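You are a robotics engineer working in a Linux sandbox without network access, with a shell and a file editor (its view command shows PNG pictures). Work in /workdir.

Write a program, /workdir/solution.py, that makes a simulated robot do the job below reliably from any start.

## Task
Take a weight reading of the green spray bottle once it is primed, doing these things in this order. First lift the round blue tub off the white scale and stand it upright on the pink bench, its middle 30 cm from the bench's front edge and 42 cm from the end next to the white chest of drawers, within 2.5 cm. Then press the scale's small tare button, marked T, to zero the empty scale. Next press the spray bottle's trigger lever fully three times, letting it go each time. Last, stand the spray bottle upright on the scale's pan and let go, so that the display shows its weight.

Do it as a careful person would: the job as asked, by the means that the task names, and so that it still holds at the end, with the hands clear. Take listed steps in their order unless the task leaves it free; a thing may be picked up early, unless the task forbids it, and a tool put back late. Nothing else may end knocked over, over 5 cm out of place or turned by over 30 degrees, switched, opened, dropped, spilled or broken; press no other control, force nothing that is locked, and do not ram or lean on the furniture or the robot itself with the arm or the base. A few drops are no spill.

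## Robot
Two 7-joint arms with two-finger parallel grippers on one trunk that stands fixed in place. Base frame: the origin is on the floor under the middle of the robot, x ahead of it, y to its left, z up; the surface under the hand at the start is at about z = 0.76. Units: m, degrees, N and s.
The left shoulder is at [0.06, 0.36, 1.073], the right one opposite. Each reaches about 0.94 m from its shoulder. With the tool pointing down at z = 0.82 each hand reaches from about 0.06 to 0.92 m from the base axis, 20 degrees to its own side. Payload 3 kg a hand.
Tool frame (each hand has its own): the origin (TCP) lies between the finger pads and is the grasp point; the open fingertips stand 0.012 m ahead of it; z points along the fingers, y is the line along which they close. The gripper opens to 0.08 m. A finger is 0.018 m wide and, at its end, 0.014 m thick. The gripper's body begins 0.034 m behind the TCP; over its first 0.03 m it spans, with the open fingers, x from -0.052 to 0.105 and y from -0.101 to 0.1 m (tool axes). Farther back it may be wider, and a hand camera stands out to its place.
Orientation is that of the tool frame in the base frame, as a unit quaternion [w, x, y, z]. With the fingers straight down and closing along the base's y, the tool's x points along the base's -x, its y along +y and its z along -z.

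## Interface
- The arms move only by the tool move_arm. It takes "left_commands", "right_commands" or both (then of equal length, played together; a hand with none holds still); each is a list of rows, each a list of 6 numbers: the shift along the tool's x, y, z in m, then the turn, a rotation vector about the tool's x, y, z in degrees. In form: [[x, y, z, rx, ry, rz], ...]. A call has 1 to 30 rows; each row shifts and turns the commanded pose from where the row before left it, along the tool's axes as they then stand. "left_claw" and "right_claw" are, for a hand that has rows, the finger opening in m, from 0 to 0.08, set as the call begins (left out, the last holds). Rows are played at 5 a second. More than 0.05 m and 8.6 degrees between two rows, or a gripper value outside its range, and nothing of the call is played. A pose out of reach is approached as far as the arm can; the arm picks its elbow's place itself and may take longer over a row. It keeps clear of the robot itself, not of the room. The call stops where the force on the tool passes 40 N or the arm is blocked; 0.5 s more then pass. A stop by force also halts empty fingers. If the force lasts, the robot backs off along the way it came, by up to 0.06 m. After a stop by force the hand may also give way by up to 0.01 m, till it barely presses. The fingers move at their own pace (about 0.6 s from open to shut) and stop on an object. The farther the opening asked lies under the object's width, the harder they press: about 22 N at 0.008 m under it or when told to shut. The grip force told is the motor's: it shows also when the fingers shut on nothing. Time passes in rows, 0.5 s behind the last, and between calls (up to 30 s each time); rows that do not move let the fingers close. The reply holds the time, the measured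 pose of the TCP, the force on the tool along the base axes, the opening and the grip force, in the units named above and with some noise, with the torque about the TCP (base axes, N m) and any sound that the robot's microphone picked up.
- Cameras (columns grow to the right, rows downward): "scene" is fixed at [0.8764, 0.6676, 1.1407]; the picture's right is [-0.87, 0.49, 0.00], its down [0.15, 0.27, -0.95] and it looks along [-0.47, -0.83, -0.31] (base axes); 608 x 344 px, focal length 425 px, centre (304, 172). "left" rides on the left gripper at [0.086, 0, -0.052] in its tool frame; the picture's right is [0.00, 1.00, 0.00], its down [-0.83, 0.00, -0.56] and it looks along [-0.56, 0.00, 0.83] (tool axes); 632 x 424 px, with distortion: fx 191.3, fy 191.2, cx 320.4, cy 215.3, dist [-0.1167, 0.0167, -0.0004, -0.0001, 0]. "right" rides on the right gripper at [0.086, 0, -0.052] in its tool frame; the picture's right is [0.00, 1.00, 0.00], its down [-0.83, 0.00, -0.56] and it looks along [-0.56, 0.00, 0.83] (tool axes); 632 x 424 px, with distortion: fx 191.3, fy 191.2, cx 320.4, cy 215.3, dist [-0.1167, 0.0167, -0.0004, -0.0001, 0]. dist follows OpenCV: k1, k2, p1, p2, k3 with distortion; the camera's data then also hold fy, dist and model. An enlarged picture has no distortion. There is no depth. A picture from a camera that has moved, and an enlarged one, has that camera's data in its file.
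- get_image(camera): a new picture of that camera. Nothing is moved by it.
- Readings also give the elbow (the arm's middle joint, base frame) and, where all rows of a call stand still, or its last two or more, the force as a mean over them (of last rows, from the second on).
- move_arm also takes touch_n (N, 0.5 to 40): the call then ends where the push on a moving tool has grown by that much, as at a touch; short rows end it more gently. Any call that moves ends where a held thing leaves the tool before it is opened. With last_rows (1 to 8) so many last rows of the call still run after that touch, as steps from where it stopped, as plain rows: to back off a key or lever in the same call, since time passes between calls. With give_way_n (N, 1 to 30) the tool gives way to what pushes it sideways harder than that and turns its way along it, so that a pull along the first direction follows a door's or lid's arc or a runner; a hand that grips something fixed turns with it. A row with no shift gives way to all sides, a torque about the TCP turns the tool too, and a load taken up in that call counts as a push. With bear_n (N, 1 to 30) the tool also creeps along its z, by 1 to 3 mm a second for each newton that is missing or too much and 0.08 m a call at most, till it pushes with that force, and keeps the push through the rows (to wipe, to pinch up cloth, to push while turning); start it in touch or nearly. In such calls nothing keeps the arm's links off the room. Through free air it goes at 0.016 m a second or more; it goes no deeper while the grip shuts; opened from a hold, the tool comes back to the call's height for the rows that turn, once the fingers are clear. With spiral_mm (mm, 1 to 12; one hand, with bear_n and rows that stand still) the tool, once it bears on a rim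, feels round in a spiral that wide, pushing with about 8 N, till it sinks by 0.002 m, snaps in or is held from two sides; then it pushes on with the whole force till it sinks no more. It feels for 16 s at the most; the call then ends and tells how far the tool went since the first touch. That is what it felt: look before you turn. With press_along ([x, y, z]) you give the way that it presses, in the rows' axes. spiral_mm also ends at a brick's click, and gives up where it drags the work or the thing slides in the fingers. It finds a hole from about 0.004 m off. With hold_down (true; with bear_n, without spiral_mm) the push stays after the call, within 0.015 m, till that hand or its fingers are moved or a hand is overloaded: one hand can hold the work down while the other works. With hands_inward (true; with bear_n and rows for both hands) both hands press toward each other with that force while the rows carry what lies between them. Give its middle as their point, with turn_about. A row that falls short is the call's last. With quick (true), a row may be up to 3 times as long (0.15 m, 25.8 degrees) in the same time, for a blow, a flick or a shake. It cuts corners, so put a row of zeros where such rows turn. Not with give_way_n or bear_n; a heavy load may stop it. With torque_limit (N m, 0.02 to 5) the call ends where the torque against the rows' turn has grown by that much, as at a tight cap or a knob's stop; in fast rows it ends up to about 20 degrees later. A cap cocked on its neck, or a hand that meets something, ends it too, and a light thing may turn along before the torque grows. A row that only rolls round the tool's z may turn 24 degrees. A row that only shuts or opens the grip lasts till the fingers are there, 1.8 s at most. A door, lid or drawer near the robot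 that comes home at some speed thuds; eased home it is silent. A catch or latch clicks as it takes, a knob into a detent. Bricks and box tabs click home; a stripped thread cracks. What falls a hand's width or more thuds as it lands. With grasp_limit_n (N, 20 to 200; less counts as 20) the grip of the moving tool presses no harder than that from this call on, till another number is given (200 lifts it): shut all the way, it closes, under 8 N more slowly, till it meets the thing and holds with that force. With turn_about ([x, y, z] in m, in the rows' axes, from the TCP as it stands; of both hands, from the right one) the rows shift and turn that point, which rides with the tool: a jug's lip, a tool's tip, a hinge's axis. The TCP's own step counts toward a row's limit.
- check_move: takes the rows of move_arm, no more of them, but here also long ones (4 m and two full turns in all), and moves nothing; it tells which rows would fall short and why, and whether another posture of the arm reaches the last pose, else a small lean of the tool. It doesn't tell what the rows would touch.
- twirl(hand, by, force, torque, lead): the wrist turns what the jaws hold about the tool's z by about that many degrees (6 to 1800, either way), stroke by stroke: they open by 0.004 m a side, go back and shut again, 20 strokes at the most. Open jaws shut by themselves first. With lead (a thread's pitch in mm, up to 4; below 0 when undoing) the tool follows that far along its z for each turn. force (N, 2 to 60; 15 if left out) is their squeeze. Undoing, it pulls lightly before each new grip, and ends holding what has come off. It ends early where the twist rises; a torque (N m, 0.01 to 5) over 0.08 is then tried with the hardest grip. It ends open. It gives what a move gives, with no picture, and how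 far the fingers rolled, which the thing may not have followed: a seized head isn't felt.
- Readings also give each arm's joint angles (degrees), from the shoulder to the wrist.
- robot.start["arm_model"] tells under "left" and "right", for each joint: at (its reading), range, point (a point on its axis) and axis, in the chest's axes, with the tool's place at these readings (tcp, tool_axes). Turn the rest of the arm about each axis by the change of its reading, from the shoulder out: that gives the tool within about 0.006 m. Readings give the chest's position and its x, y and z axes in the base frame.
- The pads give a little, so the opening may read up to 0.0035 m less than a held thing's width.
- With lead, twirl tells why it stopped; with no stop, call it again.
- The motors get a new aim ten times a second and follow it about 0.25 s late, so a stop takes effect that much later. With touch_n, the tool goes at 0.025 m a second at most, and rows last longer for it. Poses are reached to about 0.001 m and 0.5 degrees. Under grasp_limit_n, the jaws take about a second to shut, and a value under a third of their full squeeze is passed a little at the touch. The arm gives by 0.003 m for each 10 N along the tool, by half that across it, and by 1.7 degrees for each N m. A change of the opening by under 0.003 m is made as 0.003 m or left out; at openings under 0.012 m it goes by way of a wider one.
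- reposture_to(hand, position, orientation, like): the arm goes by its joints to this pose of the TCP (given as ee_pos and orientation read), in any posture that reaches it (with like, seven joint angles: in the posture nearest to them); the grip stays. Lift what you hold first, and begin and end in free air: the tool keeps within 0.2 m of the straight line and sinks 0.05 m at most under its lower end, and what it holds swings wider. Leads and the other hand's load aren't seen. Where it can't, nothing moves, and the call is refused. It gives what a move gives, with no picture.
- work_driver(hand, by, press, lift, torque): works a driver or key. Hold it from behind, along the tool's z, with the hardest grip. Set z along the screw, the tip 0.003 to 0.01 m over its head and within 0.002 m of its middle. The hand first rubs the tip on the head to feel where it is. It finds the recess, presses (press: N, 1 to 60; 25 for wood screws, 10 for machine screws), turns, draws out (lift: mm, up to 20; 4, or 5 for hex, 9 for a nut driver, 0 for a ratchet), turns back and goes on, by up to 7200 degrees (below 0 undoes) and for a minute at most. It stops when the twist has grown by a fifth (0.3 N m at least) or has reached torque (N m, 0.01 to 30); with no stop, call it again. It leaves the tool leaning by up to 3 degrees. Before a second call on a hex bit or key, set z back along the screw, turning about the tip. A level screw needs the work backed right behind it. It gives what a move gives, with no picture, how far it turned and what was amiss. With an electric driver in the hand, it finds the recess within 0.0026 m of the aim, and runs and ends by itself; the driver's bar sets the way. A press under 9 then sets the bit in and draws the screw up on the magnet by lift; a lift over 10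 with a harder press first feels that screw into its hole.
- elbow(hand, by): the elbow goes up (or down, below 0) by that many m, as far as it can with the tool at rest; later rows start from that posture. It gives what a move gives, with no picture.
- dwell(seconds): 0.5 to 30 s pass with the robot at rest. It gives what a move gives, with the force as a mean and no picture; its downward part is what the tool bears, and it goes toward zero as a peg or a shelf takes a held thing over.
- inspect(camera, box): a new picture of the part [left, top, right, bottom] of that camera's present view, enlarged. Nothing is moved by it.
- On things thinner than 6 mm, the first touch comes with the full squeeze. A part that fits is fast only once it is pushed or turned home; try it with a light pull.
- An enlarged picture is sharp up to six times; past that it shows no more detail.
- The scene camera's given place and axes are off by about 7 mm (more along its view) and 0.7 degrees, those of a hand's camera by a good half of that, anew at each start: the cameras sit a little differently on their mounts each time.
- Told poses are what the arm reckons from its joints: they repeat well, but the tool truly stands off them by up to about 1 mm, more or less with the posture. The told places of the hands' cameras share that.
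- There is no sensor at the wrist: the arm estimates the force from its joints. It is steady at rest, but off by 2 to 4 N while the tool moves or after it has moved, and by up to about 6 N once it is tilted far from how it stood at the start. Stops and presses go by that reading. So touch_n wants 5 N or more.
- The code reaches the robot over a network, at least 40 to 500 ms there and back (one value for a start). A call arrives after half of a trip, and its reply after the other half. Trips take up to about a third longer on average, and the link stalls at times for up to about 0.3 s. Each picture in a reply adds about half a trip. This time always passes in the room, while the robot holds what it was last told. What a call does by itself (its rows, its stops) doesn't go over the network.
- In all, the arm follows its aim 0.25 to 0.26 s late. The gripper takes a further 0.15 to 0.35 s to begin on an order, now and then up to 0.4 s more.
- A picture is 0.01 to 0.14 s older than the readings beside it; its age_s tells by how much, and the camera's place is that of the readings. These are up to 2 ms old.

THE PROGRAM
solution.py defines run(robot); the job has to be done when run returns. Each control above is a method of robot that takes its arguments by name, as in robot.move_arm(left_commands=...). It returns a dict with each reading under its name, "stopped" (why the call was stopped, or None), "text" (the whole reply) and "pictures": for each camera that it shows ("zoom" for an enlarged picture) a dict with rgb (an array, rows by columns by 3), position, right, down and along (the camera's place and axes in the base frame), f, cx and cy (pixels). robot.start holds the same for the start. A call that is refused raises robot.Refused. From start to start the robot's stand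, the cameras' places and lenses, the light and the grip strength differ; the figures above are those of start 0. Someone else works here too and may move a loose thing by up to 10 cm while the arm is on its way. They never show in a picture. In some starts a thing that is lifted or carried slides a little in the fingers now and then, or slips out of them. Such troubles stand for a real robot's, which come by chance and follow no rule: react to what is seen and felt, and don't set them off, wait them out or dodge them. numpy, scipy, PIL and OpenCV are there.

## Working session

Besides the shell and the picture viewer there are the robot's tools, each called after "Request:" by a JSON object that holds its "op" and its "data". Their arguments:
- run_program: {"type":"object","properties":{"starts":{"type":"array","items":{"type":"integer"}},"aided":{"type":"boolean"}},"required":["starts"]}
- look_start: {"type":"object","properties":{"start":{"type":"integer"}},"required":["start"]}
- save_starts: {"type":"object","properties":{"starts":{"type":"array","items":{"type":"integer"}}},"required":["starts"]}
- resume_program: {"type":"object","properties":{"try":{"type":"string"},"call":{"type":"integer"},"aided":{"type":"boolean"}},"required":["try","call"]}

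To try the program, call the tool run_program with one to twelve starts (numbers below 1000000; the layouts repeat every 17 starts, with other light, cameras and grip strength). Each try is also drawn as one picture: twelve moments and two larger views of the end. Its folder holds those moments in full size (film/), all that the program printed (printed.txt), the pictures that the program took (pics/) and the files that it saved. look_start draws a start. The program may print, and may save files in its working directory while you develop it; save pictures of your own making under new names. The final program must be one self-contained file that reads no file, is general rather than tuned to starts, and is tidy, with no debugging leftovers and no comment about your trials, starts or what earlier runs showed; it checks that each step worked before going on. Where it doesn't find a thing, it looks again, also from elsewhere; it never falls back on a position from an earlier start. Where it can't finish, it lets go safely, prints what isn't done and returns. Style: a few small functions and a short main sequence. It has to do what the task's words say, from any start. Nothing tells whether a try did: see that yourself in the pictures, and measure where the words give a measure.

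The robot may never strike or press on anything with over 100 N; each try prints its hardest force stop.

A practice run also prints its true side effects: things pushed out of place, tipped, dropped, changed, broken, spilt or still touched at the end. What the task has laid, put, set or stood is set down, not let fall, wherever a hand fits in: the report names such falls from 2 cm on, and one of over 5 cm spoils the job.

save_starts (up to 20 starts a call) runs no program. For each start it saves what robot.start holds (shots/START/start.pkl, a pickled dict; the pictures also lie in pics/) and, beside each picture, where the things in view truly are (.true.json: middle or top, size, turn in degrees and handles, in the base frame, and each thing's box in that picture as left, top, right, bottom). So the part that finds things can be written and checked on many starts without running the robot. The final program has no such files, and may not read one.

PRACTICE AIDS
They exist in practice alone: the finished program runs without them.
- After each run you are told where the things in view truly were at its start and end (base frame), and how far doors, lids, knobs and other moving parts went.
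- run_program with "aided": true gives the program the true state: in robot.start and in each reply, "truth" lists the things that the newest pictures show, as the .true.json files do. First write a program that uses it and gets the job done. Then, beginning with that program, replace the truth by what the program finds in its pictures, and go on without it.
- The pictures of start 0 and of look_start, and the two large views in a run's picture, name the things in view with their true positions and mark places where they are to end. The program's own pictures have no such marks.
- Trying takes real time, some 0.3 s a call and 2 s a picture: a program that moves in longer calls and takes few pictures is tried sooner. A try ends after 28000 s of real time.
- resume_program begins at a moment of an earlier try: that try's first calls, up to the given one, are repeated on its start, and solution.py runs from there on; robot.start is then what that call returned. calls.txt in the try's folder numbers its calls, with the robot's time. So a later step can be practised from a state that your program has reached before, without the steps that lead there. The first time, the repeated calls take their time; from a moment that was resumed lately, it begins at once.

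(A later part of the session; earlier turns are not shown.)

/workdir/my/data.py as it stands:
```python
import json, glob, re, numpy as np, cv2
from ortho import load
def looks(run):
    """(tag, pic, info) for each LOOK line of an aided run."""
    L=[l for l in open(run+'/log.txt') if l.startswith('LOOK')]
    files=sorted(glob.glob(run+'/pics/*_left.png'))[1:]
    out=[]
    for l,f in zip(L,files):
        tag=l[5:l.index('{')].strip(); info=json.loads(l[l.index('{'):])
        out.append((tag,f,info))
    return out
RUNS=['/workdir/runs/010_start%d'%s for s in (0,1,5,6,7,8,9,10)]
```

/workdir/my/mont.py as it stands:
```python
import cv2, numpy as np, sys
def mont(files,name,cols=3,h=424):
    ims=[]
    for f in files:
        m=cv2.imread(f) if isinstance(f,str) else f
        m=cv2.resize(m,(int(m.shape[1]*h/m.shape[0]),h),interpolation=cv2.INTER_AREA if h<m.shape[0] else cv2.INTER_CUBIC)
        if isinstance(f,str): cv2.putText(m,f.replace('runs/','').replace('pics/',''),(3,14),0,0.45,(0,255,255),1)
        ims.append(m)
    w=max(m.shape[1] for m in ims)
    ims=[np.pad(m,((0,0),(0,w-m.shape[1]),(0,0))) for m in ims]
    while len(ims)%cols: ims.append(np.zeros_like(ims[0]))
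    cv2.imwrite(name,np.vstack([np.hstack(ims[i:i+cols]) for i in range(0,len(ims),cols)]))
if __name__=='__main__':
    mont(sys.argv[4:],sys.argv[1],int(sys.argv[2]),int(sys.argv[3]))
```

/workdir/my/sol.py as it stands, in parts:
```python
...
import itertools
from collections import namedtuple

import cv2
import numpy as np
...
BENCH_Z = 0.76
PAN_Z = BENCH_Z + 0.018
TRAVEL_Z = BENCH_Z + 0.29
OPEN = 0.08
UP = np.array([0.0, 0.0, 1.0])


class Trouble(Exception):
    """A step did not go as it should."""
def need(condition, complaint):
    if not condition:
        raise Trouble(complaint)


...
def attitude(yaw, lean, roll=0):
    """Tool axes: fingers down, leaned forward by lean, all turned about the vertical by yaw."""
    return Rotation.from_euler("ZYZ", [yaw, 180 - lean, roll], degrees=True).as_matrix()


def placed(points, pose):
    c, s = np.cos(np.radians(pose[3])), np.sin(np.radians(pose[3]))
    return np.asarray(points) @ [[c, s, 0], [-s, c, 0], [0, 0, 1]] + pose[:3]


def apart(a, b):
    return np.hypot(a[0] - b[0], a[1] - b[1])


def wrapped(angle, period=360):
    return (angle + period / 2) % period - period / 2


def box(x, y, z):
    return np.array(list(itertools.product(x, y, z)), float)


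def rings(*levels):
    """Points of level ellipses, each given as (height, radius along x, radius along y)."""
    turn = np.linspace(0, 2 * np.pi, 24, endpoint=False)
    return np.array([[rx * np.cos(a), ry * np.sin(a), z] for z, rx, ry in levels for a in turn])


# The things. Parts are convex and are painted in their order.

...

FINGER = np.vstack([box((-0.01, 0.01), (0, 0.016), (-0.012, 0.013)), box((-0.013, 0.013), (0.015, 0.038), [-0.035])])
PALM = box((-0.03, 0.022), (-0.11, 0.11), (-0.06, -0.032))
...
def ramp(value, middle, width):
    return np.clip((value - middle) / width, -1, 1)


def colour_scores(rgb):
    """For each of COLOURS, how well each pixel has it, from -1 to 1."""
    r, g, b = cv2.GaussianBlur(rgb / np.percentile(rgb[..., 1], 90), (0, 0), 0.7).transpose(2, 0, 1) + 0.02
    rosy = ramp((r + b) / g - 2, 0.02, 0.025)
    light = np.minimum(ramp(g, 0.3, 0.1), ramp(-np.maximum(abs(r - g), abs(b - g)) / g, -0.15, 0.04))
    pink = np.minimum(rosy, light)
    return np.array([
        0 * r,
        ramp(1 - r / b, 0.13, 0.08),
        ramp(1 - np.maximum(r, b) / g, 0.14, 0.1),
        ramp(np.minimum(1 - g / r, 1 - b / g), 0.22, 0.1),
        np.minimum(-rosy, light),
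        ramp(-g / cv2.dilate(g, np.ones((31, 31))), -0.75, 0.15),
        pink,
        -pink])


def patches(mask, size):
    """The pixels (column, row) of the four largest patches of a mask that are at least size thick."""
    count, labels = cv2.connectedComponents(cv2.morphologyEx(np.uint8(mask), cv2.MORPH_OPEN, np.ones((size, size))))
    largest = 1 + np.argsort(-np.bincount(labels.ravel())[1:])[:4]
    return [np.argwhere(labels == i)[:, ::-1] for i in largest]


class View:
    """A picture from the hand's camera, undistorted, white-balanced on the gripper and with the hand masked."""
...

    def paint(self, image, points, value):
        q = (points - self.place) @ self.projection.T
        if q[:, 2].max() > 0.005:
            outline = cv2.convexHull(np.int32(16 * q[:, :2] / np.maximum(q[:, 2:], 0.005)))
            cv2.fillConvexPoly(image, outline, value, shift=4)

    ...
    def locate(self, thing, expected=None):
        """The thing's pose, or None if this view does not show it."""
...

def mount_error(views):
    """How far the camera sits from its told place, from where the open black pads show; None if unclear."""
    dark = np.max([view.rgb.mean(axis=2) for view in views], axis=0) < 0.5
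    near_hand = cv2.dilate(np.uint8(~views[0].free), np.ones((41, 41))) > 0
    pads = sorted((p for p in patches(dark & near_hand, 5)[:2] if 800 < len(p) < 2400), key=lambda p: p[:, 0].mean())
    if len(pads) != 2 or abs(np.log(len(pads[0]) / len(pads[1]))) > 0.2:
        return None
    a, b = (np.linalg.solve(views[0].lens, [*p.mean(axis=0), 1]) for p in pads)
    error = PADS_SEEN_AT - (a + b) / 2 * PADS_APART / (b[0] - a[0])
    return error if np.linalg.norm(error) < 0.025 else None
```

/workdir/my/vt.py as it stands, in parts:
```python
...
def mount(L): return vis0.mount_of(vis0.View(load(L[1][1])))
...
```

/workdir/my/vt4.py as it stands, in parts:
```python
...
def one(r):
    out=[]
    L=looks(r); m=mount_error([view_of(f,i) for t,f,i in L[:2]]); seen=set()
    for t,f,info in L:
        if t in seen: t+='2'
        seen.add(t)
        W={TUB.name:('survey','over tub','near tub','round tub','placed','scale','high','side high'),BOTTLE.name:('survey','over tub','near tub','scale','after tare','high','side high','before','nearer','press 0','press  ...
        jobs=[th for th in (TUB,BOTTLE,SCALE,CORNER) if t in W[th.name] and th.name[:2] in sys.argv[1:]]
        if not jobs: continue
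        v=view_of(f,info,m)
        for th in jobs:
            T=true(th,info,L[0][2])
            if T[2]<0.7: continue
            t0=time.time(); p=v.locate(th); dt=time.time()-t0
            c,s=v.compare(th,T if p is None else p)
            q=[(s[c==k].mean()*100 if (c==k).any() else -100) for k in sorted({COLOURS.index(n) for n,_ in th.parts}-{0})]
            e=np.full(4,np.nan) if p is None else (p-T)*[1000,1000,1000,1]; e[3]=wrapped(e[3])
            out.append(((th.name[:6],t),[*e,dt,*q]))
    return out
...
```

View /workdir/my/m.png

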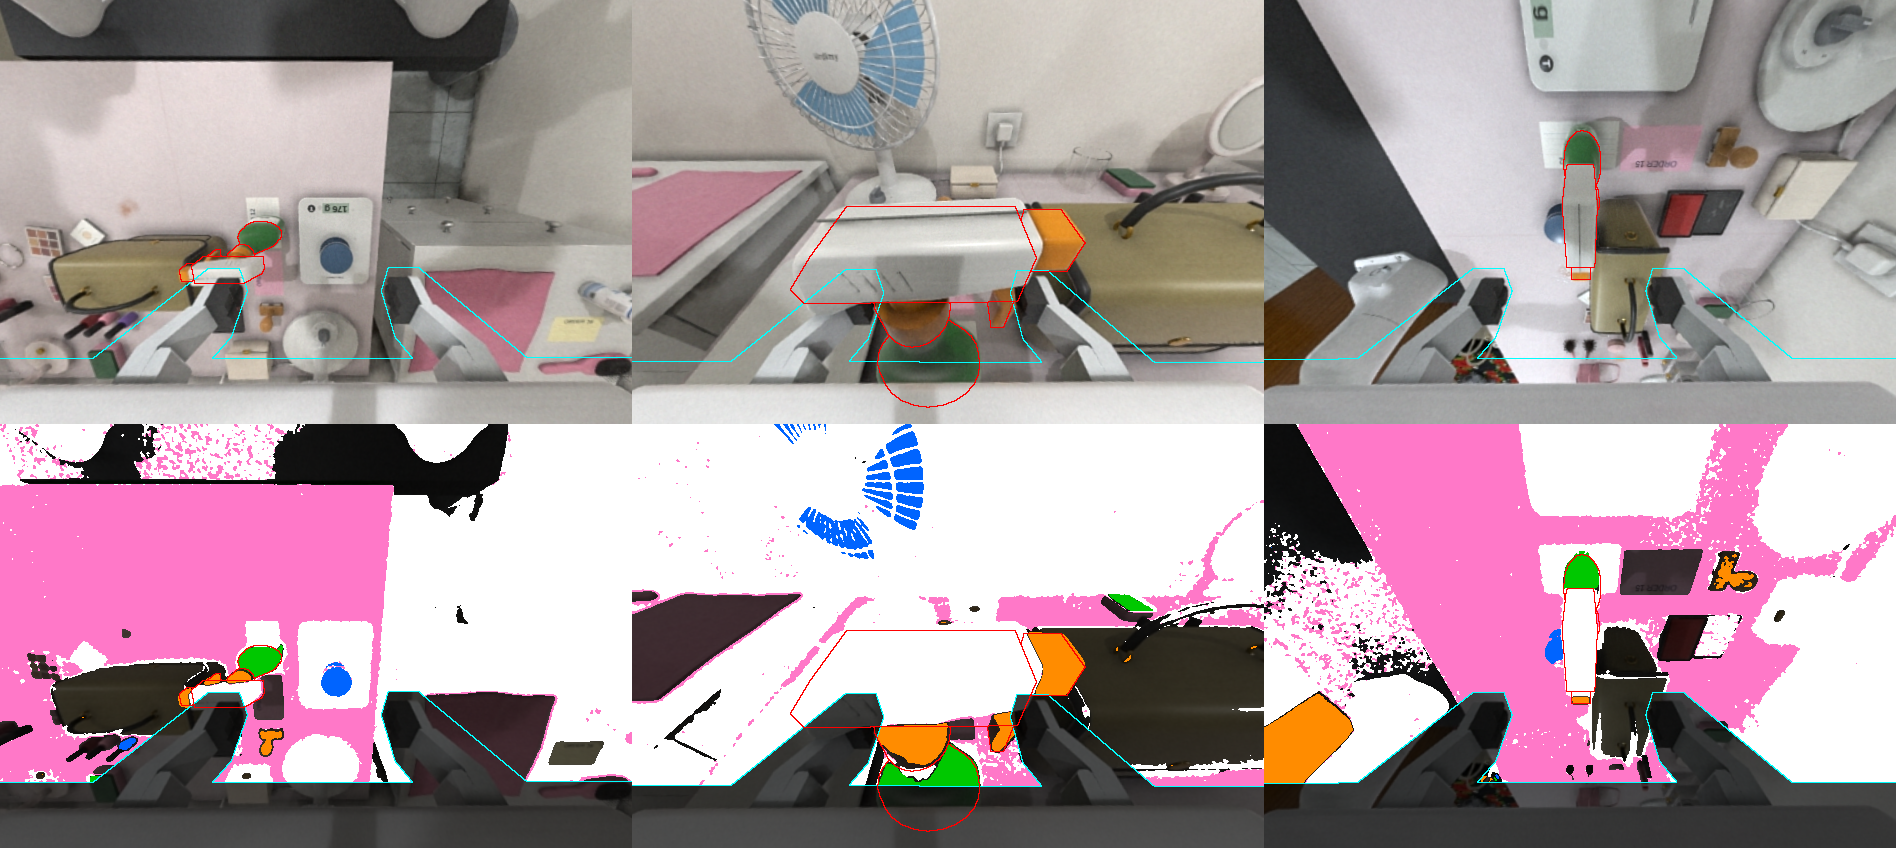

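```bash
cd /workdir/my && python3 - <<'EOF'
s=open('sol.py').read()
a=s.index('# The things.'); b=s.index('FINGER =')
s=s[:a]+'''# The things. Each has the colour and height of its middle, the yaws to try, the first steps of a fit,
# the points that have to be in sight, and its convex parts in the order in which they are painted.

Thing = namedtuple("Thing", "name colour middle yaws steps marks parts")
COLOURS = ["any", "blue", "green", "orange", "white", "dark", "pink", "not pink"]
AROUND = range(0, 360, 30)
FLAT = (0.008, 0.008, 0, 6)
BUTTON = np.array([-0.104, -0.055, 0.021])
HOUSING = box((-0.128, 0.092), (-0.085, 0.085), (0.004, 0.018))

CORNER = Thing("bench's corner", "pink", 0, [-10, 0, 10], FLAT, box((-0.03, 0.1), (0.03, -0.3), [0]), [
    ("pink", box((0, 0.12), (0, -0.6), [0])),
    ("pink", box((0.12, 0.3), (0, -0.03), [0])),
    ("not pink", box((-0.03, 0), (0, -0.6), [0])),
    ("not pink", box((0, 0.3), (0, 0.03), [0]))])
SCALE = Thing("scale", "white", 0.018, AROUND, FLAT, box((-0.128, 0.03), (-0.07, 0.07), [0.018]), [
    ("pink", box((-0.148, 0.112), (-0.105, 0.105), [0])),
    ("white", HOUSING),
    ("any", rings((0.018, 0.05, 0.05))),
    ("dark", rings((0, 0.009, 0.009)) + BUTTON)])
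TUB = Thing("tub", "blue", 0.03, [0], (0.008, 0.008, 0, 0), box((-0.025, 0.025), (-0.025, 0.025), [0.03]), [
    ("blue", rings((0.001, 0.035, 0.035), (0.033, 0.036, 0.036), (0.044, 0.0355, 0.0355)))])
BOTTLE = Thing("spray bottle", "green", 0.09, AROUND, FLAT, np.array([[0, 0, 0.08], [0, 0, 0.17], [0.05, 0, 0.215]]), [
    ("green", rings((0.062, 0.041, 0.026), (0.09, 0.038, 0.024), (0.135, 0.0135, 0.0135))),
    ("green", rings((0.135, 0.0135, 0.0135), (0.163, 0.0135, 0.0135))),
    ("orange", rings((0.165, 0.0168, 0.0168), (0.183, 0.0168, 0.0168))),
    ("orange", box((0.038, 0.044), (-0.007, 0.007), (0.16, 0.185))),
    ("orange", box((0.045, 0.057), (-0.008, 0.008), (0.209, 0.223))),
    ("any", np.vstack([box((-0.022, 0.044), (-0.012, 0.012), (0.2, 0.223)), box([-0.04], (-0.012, 0.012), (0.19, 0.2))]))])

'''+s[b:]
s=s.replace("ramp(g, 0.3, 0.1)","ramp(g, 0.4, 0.1)").replace("of the four largest patches","of the largest patches").replace("[1:])[:4]","[1:])[:8]")
a=s.index('    def paint('); b=s.index('def mount_error')
s=s[:a]+'''    def pixels(self, points):
        q = (points - self.place) @ self.projection.T
        return q[:, :2] / np.maximum(q[:, 2:], 0.005)

    def paint(self, image, points, value):
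        cv2.fillConvexPoly(image, cv2.convexHull(np.int32(16 * self.pixels(points))), value, shift=4)

    def compare(self, thing, pose):
        """The colour that each visible pixel of the thing should have at this pose, and its score."""
        image = np.zeros(self.free.shape, np.uint8)
        for colour, points in thing.parts:
            self.paint(image, placed(points, pose), COLOURS.index(colour))
        inside = np.flatnonzero((image > 0) & self.free)
        colours = image.ravel()[inside]
        return colours, self.scores.reshape(len(COLOURS), -1)[colours, inside]

    def match(self, thing, pose):
        return self.compare(thing, pose)[1].sum()

    def fit(self, thing, pose, steps):
        """The best matching pose near the given one; a step of zero keeps its coordinate fixed."""
        moves = [np.array(move) for move in itertools.product(*[(0, s, -s) if s else [0] for s in steps])]
        for size in 0.5 ** np.arange(5):
            for _ in range(15):
                move = max(moves, key=lambda m: self.match(thing, pose + size * m))
                pose = pose + size * move
                if not move.any():
                    break
        return pose

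    def shows(self, thing, pose):
        """Whether the thing is in plain sight at this pose, with every one of its colours."""
        marks = np.int32(self.pixels(placed(thing.marks, pose)))[:, ::-1]
        if not ((marks >= 0) & (marks < self.free.shape)).all() or not self.free[tuple(marks.T)].all():
            return False
        colours, scores = self.compare(thing, pose)
        each = [scores[colours == COLOURS.index(colour)] for colour, _ in thing.parts if colour != "any"]
        return all(len(part) > 15 and part.mean() > 0.2 for part in each) and scores.mean() > 0.55

    def guesses(self, thing, pixels):
        """Poses on the bench at which the thing could make this patch of its colour."""
        rays = np.column_stack([pixels, np.ones(len(pixels))]) @ np.linalg.inv(self.projection).T
        spots = self.place + rays * (BENCH_Z + thing.middle - self.place[2]) / np.minimum(rays[:, 2:], -0.01)
        x, y, _ = spots[np.argmax(spots[:, 1] - spots[:, 0])] if thing is CORNER else np.median(spots, axis=0)
        return [np.array([x, y, BENCH_Z, yaw]) for yaw in thing.yaws if np.hypot(x, y) < REACH]

    def search(self, thing):
        """The thing's pose, or None if this view does not show it."""
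        poses = []
        for pixels in patches(self.scores[COLOURS.index(thing.colour)] > 0, 5):
            for guess in sorted(self.guesses(thing, pixels), key=lambda pose: -self.match(thing, pose))[:4]:
                poses.append(self.fit(thing, guess, thing.steps))
        return max((p for p in poses if self.shows(thing, p)), key=lambda p: self.match(thing, p), default=None)

    def track(self, thing, expected, steps):
        """The thing's pose if it is close to the expected one, or else None."""
        pose = self.fit(thing, expected, steps)
        scores = self.compare(thing, pose)[1]
        close = apart(pose, expected) < 0.03 and abs(pose[3] - expected[3]) < 15
        return pose if close and len(scores) > 200 and scores.mean() > 0.25 else None


'''+s[b:]
s=s.replace("OPEN = 0.08\n","OPEN = 0.08\nREACH = 0.85\n")
open('sol.py','w').write(s)

s=open('vt4.py').read()
s=s.replace("t0=time.time(); p=v.locate(th); dt=time.time()-t0","""t0=time.time(); st=np.array(th.steps)+([0,0,0.008,0] if th is TUB else 0)
            p=v.track(th,T+np.random.uniform(-1,1,4)*st,st) if 'track' in sys.argv else v.search(th); dt=time.time()-t0""")
s=s.replace("[*e,dt,*q]","[*e,dt,*q,s.mean()*100 if len(s) else 0]").replace("'round tub','placed'","'round tub','lifted','carry2','placed'")
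open('vt4.py','w').write(s)
EOF
python3 vt4.py tu sp sc be; python3 vt4.py tu sp sc track
```

```text
bench' high2       0/8 mean [nan nan nan nan] max [nan nan nan nan] qmin [98 62 91] t 1.1
bench' over tub    0/8 mean [nan nan nan nan] max [nan nan nan nan] qmin [ 7 77 43] t 1.6
bench' scale       0/8 mean [nan nan nan nan] max [nan nan nan nan] qmin [96 74 95] t 0.9
bench' survey      8/8 mean [-3.6  1.2  0.   0.3] max [6.7 3.5 0.  0.9] qmin [92 87 92] t 0.6
scale  after tare  5/8 mean [0.8 2.1 0.  0.2] max [3.3 3.4 0.  0.4] qmin [57 65 56 57] t 2.2
scale  button      0/8 mean [nan nan nan nan] max [nan nan nan nan] qmin [ 51 -41   5  44] t 4.8
scale  end         7/8 mean [2.5 1.8 0.  0.3] max [6.2 3.4 0.  1.1] qmin [10 36 69 28] t 2.2
scale  high        1/8 mean [0.1 0.4 0.  0. ] max [0.1 0.4 0.  0. ] qmin [51 48 66 56] t 1.7
scale  high2       7/8 mean [ 2.  -0.1  0.   0. ] max [5.2 3.6 0.  0.8] qmin [62 43 65 63] t 1.9
scale  over tub    2/8 mean [ 0.7 -0.8  0.   0.2] max [0.8 1.  0.  0.4] qmin [81 51 62 82] t 2.3
scale  placed2     8/8 mean [1.1 2.4 0.  0.2] max [2.8 4.5 0.  1.1] qmin [81 56 25 67] t 2.1
scale  scale       7/8 mean [ 3.1  1.6  0.  -0. ] max [5.4 3.3 0.  1. ] qmin [35 33 72 46] t 1.9
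scale  survey      8/8 mean [ 2.   0.3  0.  -0.2] max [5.8 2.5 0.  0.8] qmin [80 42 72 82] t 2.3
spray  above       1/6 mean [0.7 1.  0.  0.4] max [0.7 1.  0.  0.4] qmin [ 73 -23  55] t 0.3
spray  after tare  0/8 mean [nan nan nan nan] max [nan nan nan nan] qmin [86 24 80] t 0.3
spray  before      8/8 mean [-1.5 -0.4  0.  -1.3] max [3.5 2.4 0.  3.8] qmin [90 77 85] t 0.3
spray  end         6/6 mean [ 19.   -1.4 -18.    6.8] max [24.3  3.3 18.   9. ] qmin [88 40 76] t 0.3
spray  high        8/8 mean [-0.5  0.5  0.   0. ] max [2.5 2.4 0.  0.8] qmin [83 54 76] t 0.7
spray  high2       6/6 mean [0.1 1.6 0.  0.1] max [1.4 2.5 0.  1.5] qmin [82 39 75] t 0.2
spray  near tub    0/8 mean [nan nan nan nan] max [nan nan nan nan] qmin [  98 -100   98] t 0.7
spray  nearer      8/8 mean [-0.9 -0.1  0.  -1.3] max [2.6 1.6 0.  2.6] qmin [85 74 83] t 0.5
spray  out         8/8 mean [-0.7 -0.2  0.4 -1.1] max [3.6 2.  2.  4.8] qmin [80 69 75] t 0.4
spray  over tub    0/8 mean [nan nan nan nan] max [nan nan nan nan] qmin [83 55 78] t 0.3
spray  placed2     0/6 mean [nan nan nan nan] max [nan nan nan nan] qmin [74 -7 65] t 0.3
spray  press 0     0/8 mean [nan nan nan nan] max [nan nan nan nan] qmin [14 48 40] t 0.7
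spray  press 2     0/8 mean [nan nan nan nan] max [nan nan nan nan] qmin [ 8 47 38] t 0.6
spray  primed      0/8 mean [nan nan nan nan] max [nan nan nan nan] qmin [ 4 27 26] t 0.6
spray  round       0/6 mean [nan nan nan nan] max [nan nan nan nan] qmin [  75 -100   75] t 0.3
spray  scale       7/8 mean [0.  0.4 0.  0.5] max [4.4 3.4 0.  1.9] qmin [91 73 85] t 0.3
spray  side high   8/8 mean [ 0.3 -0.5  0.   0.8] max [2.7 3.8 0.  1.5] qmin [76 51 70] t 0.3
spray  survey      2/8 mean [1.3 1.  0.  0.6] max [2.1 3.1 0.  0.8] qmin [  75 -100   72] t 0.3
tub    carry2      7/8 mean [ 16.3  -0.1 -12.7   0. ] max [21.1  1.3 15.   0. ] qmin [-100    0] t 0.0
tub    high        8/8 mean [ 1.8 -0.4 -2.3  0. ] max [ 3.7  3.9 18.   0. ] qmin [84 84] t 0.0
tub    lifted      8/8 mean [ 34.3  -1.2 -29.4   0. ] max [40.1  4.7 30.   0. ] qmin [96 96] t 0.0
tub    near tub    8/8 mean [ 13.4  -0.  -18.    0. ] max [16.5  2.5 18.   0. ] qmin [98 98] t 0.0
tub    over tub    8/8 mean [  6.7   0.7 -18.    0. ] max [ 9.4  2.6 18.   0. ] qmin [98 98] t 0.0
tub    placed      7/8 mean [1.9 0.1 0.  0. ] max [3.1 1.6 0.  0. ] qmin [-100    0] t 0.0
tub    round tub   8/8 mean [ 21.2  -0.4 -18.    0. ] max [26.5  2.4 18.   0. ] qmin [95 95] t 0.0
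tub    scale       8/8 mean [ 2.6 -0.9 -2.3  0. ] max [ 7.1  5.4 18.   0. ] qmin [91 91] t 0.0
tub    side high   2/8 mean [ 0.6 -0.4  0.   0. ] max [4.8 3.9 0.  0. ] qmin [67 67] t 0.0
tub    survey      8/8 mean [ 11.2   2.5 -18.    0. ] max [14.5  7.4 18.   0. ] qmin [88 88] t 0.0
scale  after tare  8/8 mean [0.9 2.3 0.  0.4] max [4.1 3.8 0.  1. ] qmin [55 66 66 59] t 0.1
scale  button      8/8 mean [ 0.4 -4.4  0.  -1.2] max [ 2.3 12.4  0.   2.2] qmin [ 51 -37   5  44] t 0.1
scale  end         8/8 mean [ 2.8  1.3  0.  -0. ] max [5.8 3.2 0.  1.3] qmin [12 33 69 30] t 0.1
scale  high        8/8 mean [1.9 1.8 0.  0.1] max [5.7 3.9 0.  0.8] qmin [50 40 67 55] t 0.0
scale  high2       8/8 mean [ 1.9  0.2  0.  -0. ] max [5.6 3.5 0.  1.3] qmin [63 57 65 63] t 0.1
scale  over tub    8/8 mean [3.1 0.7 0.  0.1] max [7.  2.5 0.  0.7] qmin [81 10 70 82] t 0.1
scale  placed2     8/8 mean [1.2 2.7 0.  0.1] max [3.8 4.9 0.  1.1] qmin [81 58 26 67] t 0.1
scale  scale       8/8 mean [ 2.1  1.2  0.  -0.1] max [6.5 3.6 0.  1.2] qmin [34 14 75 47] t 0.1
scale  survey      8/8 mean [ 2.1  0.3  0.  -0.1] max [5.7 2.2 0.  0.6] qmin [80 42 73 82] t 0.1
spray  above       6/6 mean [ 0.4  0.1  0.  -0.8] max [0.8 0.5 0.  2. ] qmin [ 81 -15  65] t 0.1
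spray  after tare  8/8 mean [-0.8  2.8  0.   1.2] max [2.6 3.7 0.  2.7] qmin [90 19 81] t 0.1
spray  before      8/8 mean [-1.6 -0.3  0.  -1.1] max [3.  2.4 0.  3.7] qmin [89 76 85] t 0.1
spray  end         6/6 mean [-1.6  0.7  0.   1.7] max [4.4 2.6 0.  3.3] qmin [84 49 73] t 0.1
spray  high        8/8 mean [-0.4  0.4  0.   0.2] max [2.2 2.4 0.  1.9] qmin [83 56 77] t 0.1
spray  high2       6/6 mean [-0.1  1.9  0.   0.3] max [1.4 2.9 0.  1.4] qmin [82 29 75] t 0.1
spray  near tub    0/8 mean [nan nan nan nan] max [nan nan nan nan] qmin [  98 -100   98] t 0.1
spray  nearer      8/8 mean [-0.9 -0.1  0.  -1.6] max [2.4 1.5 0.  2.8] qmin [85 74 83] t 0.1
spray  out         8/8 mean [-0.7 -0.3  0.  -1. ] max [3.4 2.  0.  5.1] qmin [78 74 76] t 0.1
spray  over tub    8/8 mean [0.1 1.1 0.  0.4] max [2.1 3.9 0.  1. ] qmin [91 72 87] t 0.1
spray  placed2     6/6 mean [-0.   0.3  0.  -0.2] max [0.9 1.5 0.  1.1] qmin [ 81 -12  70] t 0.1
spray  press 0     8/8 mean [-0.5  0.1  0.  -0.6] max [1.8 1.6 0.  1.2] qmin [36 61 54] t 0.1
spray  press 2     8/8 mean [-0.5  0.5  0.  -0.4] max [2.  1.4 0.  2.1] qmin [35 61 57] t 0.1
spray  primed      8/8 mean [-0.4  0.5  0.   0.3] max [2.3 1.8 0.  3.3] qmin [18 59 48] t 0.1
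spray  round       6/6 mean [-0.4  1.3  0.  -0.5] max [1.1 2.2 0.  2.4] qmin [  83 -100   83] t 0.1
spray  scale       8/8 mean [ 0.2 -0.   0.   0.3] max [4.5 3.3 0.  1.8] qmin [91 74 86] t 0.1
spray  side high   8/8 mean [ 0.3 -0.5  0.   1.2] max [2.9 3.7 0.  2.3] qmin [77 52 71] t 0.1
spray  survey      8/8 mean [-0.2  0.6  0.  -0.3] max [3.1 2.8 0.  4. ] qmin [  82 -100   77] t 0.1
tub    carry2      7/8 mean [ 2.7 -0.1 -0.2  0. ] max [6.7 1.2 5.3 0. ] qmin [-100    0] t 0.1
tub    high        8/8 mean [  4.6  -6.8 -10.6   0. ] max [ 8.1 11.8 18.6  0. ] qmin [89 89] t 0.0
tub    lifted      8/8 mean [ 3.2 -0.5 -1.3  0. ] max [6.1 1.3 4.1 0. ] qmin [91 91] t 0.1
tub    near tub    8/8 mean [ 0.8 -0.   0.5  0. ] max [1.7 1.9 1.4 0. ] qmin [93 93] t 0.0
tub    over tub    8/8 mean [ 0.6  0.2 -0.7  0. ] max [1.7 2.  4.2 0. ] qmin [94 94] t 0.0
tub    placed      7/8 mean [0.5 0.  1.8 0. ] max [2.  1.3 2.9 0. ] qmin [-100    0] t 0.0
tub    round tub   8/8 mean [ 1.  -0.2  0.7  0. ] max [3.9 1.2 3.  0. ] qmin [90 90] t 0.1
tub    scale       8/8 mean [ 2.5 -2.6 -2.   0. ] max [6.1 5.5 6.7 0. ] qmin [91 91] t 0.0
tub    side high   7/8 mean [ 2.4 -4.  -5.8  0. ] max [11.6  9.3 25.5  0. ] qmin [67 67] t 0.0
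tub    survey      8/8 mean [ 12.2   2.9 -19.5   0. ] max [14.7  8.5 26.3  0. ] qmin [90 90] t 0.0
```

```bash
cd /workdir/my && python3 - <<'EOF'
s=open('sol.py').read()
s=s.replace("np.ones((31, 31))","np.ones((61, 61))").replace("len(scores) > 200","len(scores) > 100")
s=s.replace('''TUB = Thing("tub"''','''KEY = Thing("tare button", "dark", 0, [0], (0.004, 0.004, 0, 0), np.zeros((1, 3)), [
    ("white", rings((0, 0.015, 0.015))),
    ("dark", rings((0, 0.0095, 0.0095)))])
TUB = Thing("tub"''')
s+='''

# Moving

LOOKOUTS = [((0.45, 0.12, BENCH_Z + 0.36), attitude(0, -20)), ((0.44, 0.10, BENCH_Z + 0.41), attitude(-75, 0)),
            ((0.47, 0.15, BENCH_Z + 0.34), attitude(0, 10)), ((0.45, -0.12, BENCH_Z + 0.36), attitude(0, 0))]
TURNING_PLACE = (0.44, 0.05, BENCH_Z + 0.42)
FINGERS_DOWN = (attitude(-75, 0), [35, -10, 0, 125, 0, 65, -40])
FINGERS_AHEAD = (attitude(0, 85, 180), [45, 10, 3, 135, -120, 65, -25])


class Arm:
    """The left arm with its camera. seen holds the pose at which each thing was last seen."""

    def __init__(self, robot):
        self.robot, self.reading = robot, robot.start
        self.mount, self.claw, self.seen = np.zeros(3), OPEN, {}

    def pose(self, hand="left"):
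        w, x, y, z = self.reading[hand + "_orientation"]
        return np.array(self.reading[hand + "_ee_pos"]), Rotation.from_quat([x, y, z, w]).as_matrix()

    def width(self):
        return self.reading["left_grip_width"]

    def clicked(self):
        return "heard: click" in self.reading["text"]

    def move(self, place, axes=None, step=0.04, hand="left", **options):
        """Move in a straight line, by at most step a row. Returns why the move was stopped, or None."""
        start, start_axes = self.pose(hand)
        turn = np.zeros(3) if axes is None else Rotation.from_matrix(start_axes.T @ axes).as_rotvec(degrees=True)
        count = int(max(np.linalg.norm(place - start) / step, np.linalg.norm(turn) / 8)) + 1
        shifts = Rotation.from_rotvec(np.outer(-np.arange(count), turn / count), degrees=True).apply((place - start) @ start_axes)
        rows = (np.column_stack([shifts, np.tile(turn, (count, 1))]) / count).tolist()
        self.claw = options.get("left_claw", self.claw)
        for first in range(0, count, 30):
            self.reading = self.robot.move_arm(**{hand + "_commands": rows[first:first + 30]}, **options)
            if self.reading["stopped"]:
                break
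        return self.reading["stopped"]

    def go(self, place, axes=None, **options):
        stopped = self.move(place, axes, **options)
        need(not stopped, stopped)
        need(np.linalg.norm(self.pose()[0] - place) < 0.006, "the hand fell short")

    def fingers(self, opening):
        self.claw = opening
        self.reading = self.robot.move_arm(left_commands=[[0] * 6], left_claw=opening)

    def grip(self, width):
        self.fingers(0.0)
        need(abs(self.width() - width) < 0.005, "the grip missed")

    def reposture(self, axes, joints):
        self.go(TURNING_PLACE)
        x, y, z, w = Rotation.from_matrix(axes).as_quat().tolist()
        self.reading = self.robot.reposture_to(hand="left", position=list(TURNING_PLACE), orientation=[w, x, y, z], like=joints)
        need(np.abs(self.pose()[1] - axes).max() < 0.1, "the arm did not turn")

    def set_down(self):
        """Lower what is held until it bears on something, and let go."""
        need(self.move(self.pose()[0] - 0.06 * UP, step=0.002, touch_n=7), "there is nothing to set it on")
        self.fingers(OPEN)

    def withdraw(self):
        """Set down what is held, back out along the fingers and end open, with the fingers down, above everything."""
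        if self.claw == 0 and self.width() > 0.012:
            self.set_down()
        place, axes = self.pose()
        ahead = axes[:, 2]
        if ahead[2] < -0.5:
            self.move(place - ahead * max(0, (TRAVEL_Z - place[2]) / -ahead[2]), step=0.02)
            self.fingers(OPEN)
            return
        self.fingers(OPEN)
        if place[2] < TRAVEL_Z:
            bottle_ahead = (self.seen[BOTTLE.name][:2] - place[:2]) @ ahead[:2]
            self.move(place - ahead * max(0, 0.11 - bottle_ahead), step=0.01)
            self.move(np.array([*self.pose()[0][:2], TURNING_PLACE[2]]))
        self.reposture(*FINGERS_DOWN)

    def look(self):
        return View(self.robot.get_image(camera="left")["pictures"]["left"], self.mount, *self.pose(), self.width())

    def views(self):
        """The view from here, and then from each lookout in turn."""
        yield self.look()
        for place, axes in LOOKOUTS:
            if np.linalg.norm(self.pose()[0] - place) > 0.01:
                self.go(place, axes)
                yield self.look()

    def find(self, thing):
        for view in self.views():
            pose = view.search(thing)
            if pose is not None:
                if thing.name in (TUB.name, BOTTLE.name) and on_scale(pose, self.seen[SCALE.name]):
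                    pose = view.fit(thing, np.array([*pose[:2], PAN_Z, pose[3]]), thing.steps)
                self.seen[thing.name] = pose
                return pose
        raise Trouble(f"the {thing.name} is nowhere to be seen")

    def track(self, thing, expected, rise=0):
        """Look for the thing close to where it is expected; with a rise, its height may differ too."""
        pose = self.look().track(thing, expected, np.add(thing.steps, (0, 0, rise, 0)))
        need(pose is not None, f"the {thing.name} is not where it was")
        self.seen[thing.name] = pose
        return pose

    def approach(self, thing, pose, grasp, gaps, rise=0):
        """Go in along the fingers to grasp(pose), stopping at each gap to look and line up again."""
        gaps = list(gaps)
        for _ in range(len(gaps) + 8):
            place, axes = grasp(pose)
            careful = {"step": 0.005, "touch_n": 8} if gaps[0] < 0.05 else {"step": 0.03}
            self.go(place - gaps[0] * axes[:, 2], axes, **careful)
            pose = self.track(thing, pose, rise)
            if np.linalg.norm(grasp(pose)[0] - place) < 0.002 + 0.03 * gaps[0]:
                gaps.pop(0)
            if not gaps:
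                return pose
        raise Trouble(f"the {thing.name} does not keep still")


# The job

def on_scale(pose, scale):
    outline = cv2.convexHull(np.float32(placed(HOUSING, scale)[:, :2]))
    return cv2.pointPolygonTest(outline, (pose[0], pose[1]), False) > 0


def tub_grasp(tub):
    return np.array([tub[0], tub[1], max(tub[2], BENCH_Z) + 0.023]), attitude(0, 15)


def head_grasp(bottle):
    return bottle[:3] + 0.202 * UP, attitude(wrapped(bottle[3] + 45, 180) - 45, 0)


def trigger_grasp(bottle, pressed=0):
    """From the side, one pad behind the collar and one on the lever, which is pressed from 0 to 1."""
    yaw = wrapped(bottle[3] + 90, 180)
    nozzle_side = np.sign(wrapped(yaw - bottle[3]))
    return placed([0.0146 - 0.0065 * pressed, 0, 0.164], bottle), attitude(yaw, 85, 180 + 2 * nozzle_side * pressed)


def survey(arm, job):
    """Park the right hand, calibrate the camera, and find the scale, the bottle and the tub's place."""
    need(not arm.move((0.42, -0.52, BENCH_Z + 0.36), hand="right"), "the right hand is blocked")
    arm.mount, views, error = np.zeros(3), [], None
    for view in arm.views():
        views.append(view)
        error = mount_error(views) if len(views) > 1 else None
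        if error is not None:
            break
    need(error is not None, "the finger pads do not show clearly")
    arm.mount = error
    job.goal = placed([0.30, -0.42, 0], arm.find(CORNER))
    arm.find(SCALE)
    arm.find(BOTTLE)


def tub_route(arm, tub, goal):
    """Low stops for the tub's foot: out in front of the scale and the bottle, along the bench and in to the goal."""
    low = BENCH_Z + 0.014
    if apart(tub, goal) < 0.05:
        return [(*tub[:2], low), (*goal[:2], low)]
    high = max(tub[2], BENCH_Z) + 0.014
    front = min(placed(HOUSING, arm.seen[SCALE.name])[:, 0].min(), arm.seen[BOTTLE.name][0] - 0.04)
    lane = min(front - 0.075, tub[0])
    return [(*tub[:2], high), (lane, tub[1], high), (lane, tub[1], low), (lane, goal[1], low),
            (goal[0] - 0.03, goal[1], low), (*goal[:2], low)]


def move_tub(arm, job):
    tub = arm.approach(TUB, arm.find(TUB), tub_grasp, (0.27, 0.06), rise=0.008)
    if apart(tub, job.goal) > 0.012:
        tub = arm.approach(TUB, tub, tub_grasp, [0], rise=0.008)
        arm.grip(0.072)
        for stop in tub_route(arm, tub, job.goal):
            arm.go(arm.pose()[0] + stop - tub[:3], step=0.015)
            tub = arm.track(TUB, np.array([*stop, 0]), rise=0.008)
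        arm.set_down()
        tub = arm.approach(TUB, np.array([*tub[:2], BENCH_Z, 0]), tub_grasp, [0.06])
    need(apart(tub, job.goal) < 0.012, "the tub stands off its place")


def tare(arm, job):
    """Press the button with shut fingers, the hand's narrow side toward the bottle."""
    scale, bottle = arm.find(SCALE), arm.find(BOTTLE)
    button = placed(BUTTON, scale)
    axes = attitude(np.clip(np.degrees(np.arctan2(bottle[1] - button[1], bottle[0] - button[0])), -100, 45), 12)
    fingertip = axes @ [0.004, 0, 0.011]
    arm.fingers(0.0)
    button = arm.approach(KEY, np.array([*button, 0]), lambda key: (key[:3] - fingertip, axes), (0.27, 0.06))[:3]
    arm.go(button - fingertip + 0.01 * UP, step=0.02)
    arm.move(button - fingertip - 0.006 * UP, step=0.001, touch_n=8)
    need(arm.clicked(), "the tare button did not click")


def press_trigger(arm, bottle):
    """Squeeze the lever to its stop and let it spring back. Returns whether it went all the way."""
    clicked = False
    for pressed, opening in ((0, 0.064), (0.1, 0.0605), (1, 0.046)):
        arm.move(*trigger_grasp(bottle, pressed), left_claw=opening)
        clicked |= arm.clicked()
    if arm.reading["left_grasp_force"] < 15:
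        arm.fingers(0.042)
        clicked |= arm.clicked()
    at_stop = 0.044 < arm.width() < 0.055
    arm.fingers(OPEN)
    return clicked and at_stop


def prime(arm, job):
    """Press the trigger three times. The bottle creeps a little at each press, and the hand follows it."""
    bottle = arm.find(BOTTLE)
    arm.go(TURNING_PLACE, FINGERS_DOWN[0])
    arm.reposture(*FINGERS_AHEAD)
    bottle = arm.approach(BOTTLE, arm.track(BOTTLE, bottle), trigger_grasp, (0.11, 0.05, 0))
    while job.presses < 3:
        pressed = press_trigger(arm, bottle)
        job.presses += pressed
        bottle = arm.approach(BOTTLE, arm.track(BOTTLE, bottle), trigger_grasp, [0])
        need(pressed, "the trigger did not go to its stop")


def weigh(arm, job):
    scale, bottle = arm.find(SCALE), arm.find(BOTTLE)
    if apart(bottle, scale) > 0.025:
        bottle = arm.approach(BOTTLE, bottle, head_grasp, (0.1, 0.04, 0))
        arm.grip(0.024)
        height = arm.pose()[0][2] + PAN_Z + 0.016 - bottle[2]
        arm.go(np.array([*bottle[:2], height]), step=0.008)
        arm.go(np.array([*scale[:2], height]), step=0.015)
        arm.set_down()
        arm.withdraw()
        arm.go(*LOOKOUTS[1])
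        scale, bottle = arm.find(SCALE), arm.find(BOTTLE)
    need(apart(bottle, scale) < 0.025, "the bottle does not stand on the pan")


def attempt(arm, job, step, tries=4):
    """Do a step, beginning anew after any trouble. The hand is withdrawn either way."""
    for _ in range(tries):
        try:
            try:
                step(arm, job)
            finally:
                arm.withdraw()
            return True
        except (Trouble, arm.robot.Refused) as trouble:
            print(f"{step.__name__}: {trouble}")
    return False


def run(robot):
    arm, job = Arm(robot), SimpleNamespace(goal=None, presses=0)
    steps = [survey, move_tub, tare, prime, weigh]
    while steps and attempt(arm, job, steps[0]):
        steps.pop(0)
    print("Not done: " + ", ".join(step.__name__ for step in steps) if steps else "Done.")
'''
s=s.replace("from collections import namedtuple\n","from collections import namedtuple\nfrom types import SimpleNamespace\n")
open('sol.py','w').write(s)
EOF
cat > dev.py <<'EOF'


# ---- development logging ----
import json as _json, builtins as _b
_log = open("log.txt", "w")
def _say(*a): _b.print(*a, file=_log, flush=True)
def print(*a): _say("PRINT", *a); _b.print(*a)
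np.set_printoptions(precision=4, suppress=True, linewidth=200)
_T = {}; _state = {"n": 0}
class _Robot:
    def __init__(s, r): s.r = r; s.start = r.start; s.Refused = r.Refused; s.t = 0; s.note(r.start)
    def note(s, out):
        for t in out.get("truth") or []:
            n = t["name"]
            if n not in ("hair mask tub", "water spray bottle", "kitchen scale", "olive handbag"): continue
            if n in _T and (np.linalg.norm(np.subtract(t["centre"], _T[n]["centre"])) > 0.003 or t["tilt"] != _T[n]["tilt"]):
                _say("    TRUE", n, _T[n]["centre"], "->", t["centre"], "yaw", t["yaw"], "tilt", t["tilt"])
            _T[n] = t
    def get_image(s, **k):
        out = s.r.get_image(**k); s.note(out); _state["n"] += 1; return out
    def __getattr__(s, name):
        def call(**k):
            out = getattr(s.r, name)(**k); _state["n"] += 1; s.t = out["t"]
            _say(_state["n"], name[:4], "t", out["t"], out["left_ee_pos"], "claw", k.get("left_claw"), "w", out["left_grip_width"], out["left_grasp_force"], "F", out["left_contact_force"], "q", [round(q) for q in out["left_joint angles"]], out["stopped"] or "", *[l for l in out["text"].splitlines() if l.startswith("heard")])
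            return out
        return call
def _true(thing):
    try:
        if thing is BOTTLE:
            b = _T["water spray bottle"]; a = np.radians(b["yaw"]); c = np.array(b["centre"]) + 0.0083 * np.array([np.cos(a), np.sin(a), 0])
            return np.array([c[0], c[1], b["foot_top_z"][0], b["yaw"] - 180])
        if thing is TUB: b = _T["hair mask tub"]; return np.array([*b["centre"][:2], b["foot_top_z"][0], 0])
        b = _T["kitchen scale"]; p = np.array([*b["centre"][:2], 0.76, b["yaw"] + 90]); p[:3] = placed([0.018, 0, 0], p)
        if thing is KEY: return np.array([*placed(BUTTON, p), 0])
        return p if thing is SCALE else p + [-0.398, 0.11, 0, 0]
    except KeyError: return np.full(4, np.nan)
def _wrap(name):
    f = getattr(View, name)
    def g(self, thing, *a):
        p = f(self, thing, *a); T = _true(thing)
        if p is None: _say("  ", _state["n"], name, thing.name, "NONE", "true", T)
        else:
            e = (p - T) * [1000, 1000, 1000, 1]; e[3] = wrapped(e[3])
            _say("  ", _state["n"], name, thing.name, p, "err", e.round(1), "q %.2f" % self.compare(thing, p)[1].mean())
        return p
    setattr(View, name, g)
_wrap("search"); _wrap("track")
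_init = View.__init__
def _vinit(self, picture, mount, tcp, axes, opening):
    _init(self, picture, mount, tcp, axes, opening)
    _views.write(_json.dumps({"n": _state["n"], "position": picture["position"].tolist(), "mount": mount.tolist(), "tcp": tcp.tolist(), "axes": axes.tolist(), "opening": opening, "things": _T}) + "\n"); _views.flush()
_views = open("views.txt", "w"); View.__init__ = _vinit
_attempt = attempt
def attempt(arm, job, step, **k):
    _say("STEP", step.__name__); return _attempt(arm, job, step, **k)
_run = run
def run(robot): _run(_Robot(robot))
EOF
cd .. && cat my/sol.py my/dev.py > solution.py && python3 -c "import ast;ast.parse(open('solution.py').read())"
```

```text
(no output)
```

Request:
{"op": "run_program", "data": {"starts": [5], "aided": true}}

```text
start 5: the program ran to its end; ended at 110 s after 111 calls; force stops 0; side effects: none; picture: runs/017_start5/film.png
truly, at the start (base frame, m): hair mask tub middle [0.578, 0.16, 0.799], turned 90.0 degrees; packing bench top [0.7, -0.48, 0.76], turned 90.0 degrees; kitchen scale tare button middle [0.474, 0.105, 0.779], slid to -0.0 (shut 0.0, open 0.002); water spray bottle trigger middle [0.52, -0.039, 0.941], turned to -0.0 degrees (shut 0.0, open 20.0); water spray bottle middle [0.52, -0.008, 0.873], turned 90.0 degrees; kitchen scale pan top [0.578, 0.16, 0.778], turned -90.0 degrees; olive handbag flap middle [0.568, -0.22, 0.888], turned to -0.0 degrees (shut 0.0, open 150.0); olive handbag middle [0.59, -0.22, 0.83], turned -90.0 degrees; hair mask tub lid middle [0.578, 0.16, 0.817], turned 90.0 degrees; desk fan vanes middle [0.829, 0.13, 1.025], turned to -0.0 degrees (shut 0.0, open 180.0); ink pad middle [0.755, -0.14, 0.768], turned -90.0 degrees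; hand cream pot lid middle [0.695, -0.35, 0.796], turned -90.0 degrees; index card middle [0.65, -0.01, 0.76], turned -180.0 degrees; rubber stamp middle [0.75, -0.005, 0.799], turned -90.0 degrees; kitchen scale middle [0.56, 0.16, 0.769], turned -90.0 degrees; hand cream pot middle [0.695, -0.35, 0.779], turned -90.0 degrees
truly, at the end (base frame, m): hair mask tub middle [0.578, 0.16, 0.799], turned 90.0 degrees; packing bench top [0.7, -0.48, 0.76], turned 90.0 degrees; kitchen scale tare button middle [0.474, 0.105, 0.779], slid to -0.0 (shut 0.0, open 0.002); water spray bottle trigger middle [0.52, -0.039, 0.941], turned to -0.0 degrees (shut 0.0, open 20.0); water spray bottle middle [0.52, -0.008, 0.873], turned 90.0 degrees; kitchen scale pan top [0.578, 0.16, 0.778], turned -90.0 degrees; hair mask tub lid middle [0.578, 0.16, 0.817], turned 90.0 degrees; kitchen scale middle [0.56, 0.16, 0.769], turned -90.0 degrees; desk fan vanes middle [0.829, 0.13, 1.025], turned to -0.0 degrees (shut 0.0, open 180.0); index card middle [0.515, -0.01, 0.76], turned -180.0 degrees; index card middle [0.65, -0.01, 0.76], turned -180.0 degrees; nude eyeshadow palette lid middle [0.56, -0.54, 0.771], turned to -0.0 degrees (shut 0.0, open 120.0); desk fan speed dial middle [0.8, 0.134, 0.807], turned to 0.0 degrees (shut 0.0, open 120.0); nude eyeshadow palette middle [0.56, -0.54, 0.764], turned -98.0 degrees; highlighter box middle [0.54, -0.43, 0.764], turned -48.0 degrees; rubber stamp middle [0.75, -0.005, 0.799], turned -90.0 degrees
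truly, parts that move: kitchen scale tare button slides from 0 (shut) to 2 (open) mm: -0 at the start, -0 to -0 on the way, -0 at the end; water spray bottle trigger turns from 0 (shut) to 20 (open) degrees: -0 at the start, -0 to -0 on the way, -0 at the end; olive handbag flap turns from 0 (shut) to 150 (open) degrees: -0 at the start, -0 to -0 on the way, -0 at the end; desk fan vanes turns from 0 (shut) to 180 (open) degrees: -0 at the start, -0 to -0 on the way, -0 at the end; nude eyeshadow palette lid turns from 0 (shut) to 120 (open) degrees: -0 at the start, -0 to -0 on the way, -0 at the end; binder clip lever turns from 0 (shut) to 41 (open) degrees: -0 at the start, -0 to -0 on the way, -0 at the end; desk fan speed dial turns from 0 (shut) to 120 (open) degrees: 0 at the start, 0 to 0 on the way, 0 at the end
move_tub: the tub does not keep still
move_tub: the tub does not keep still
move_tub: the tub does not keep still
move_tub: the tub does not keep still
Not done: move_tub, tare, prime, weigh
```

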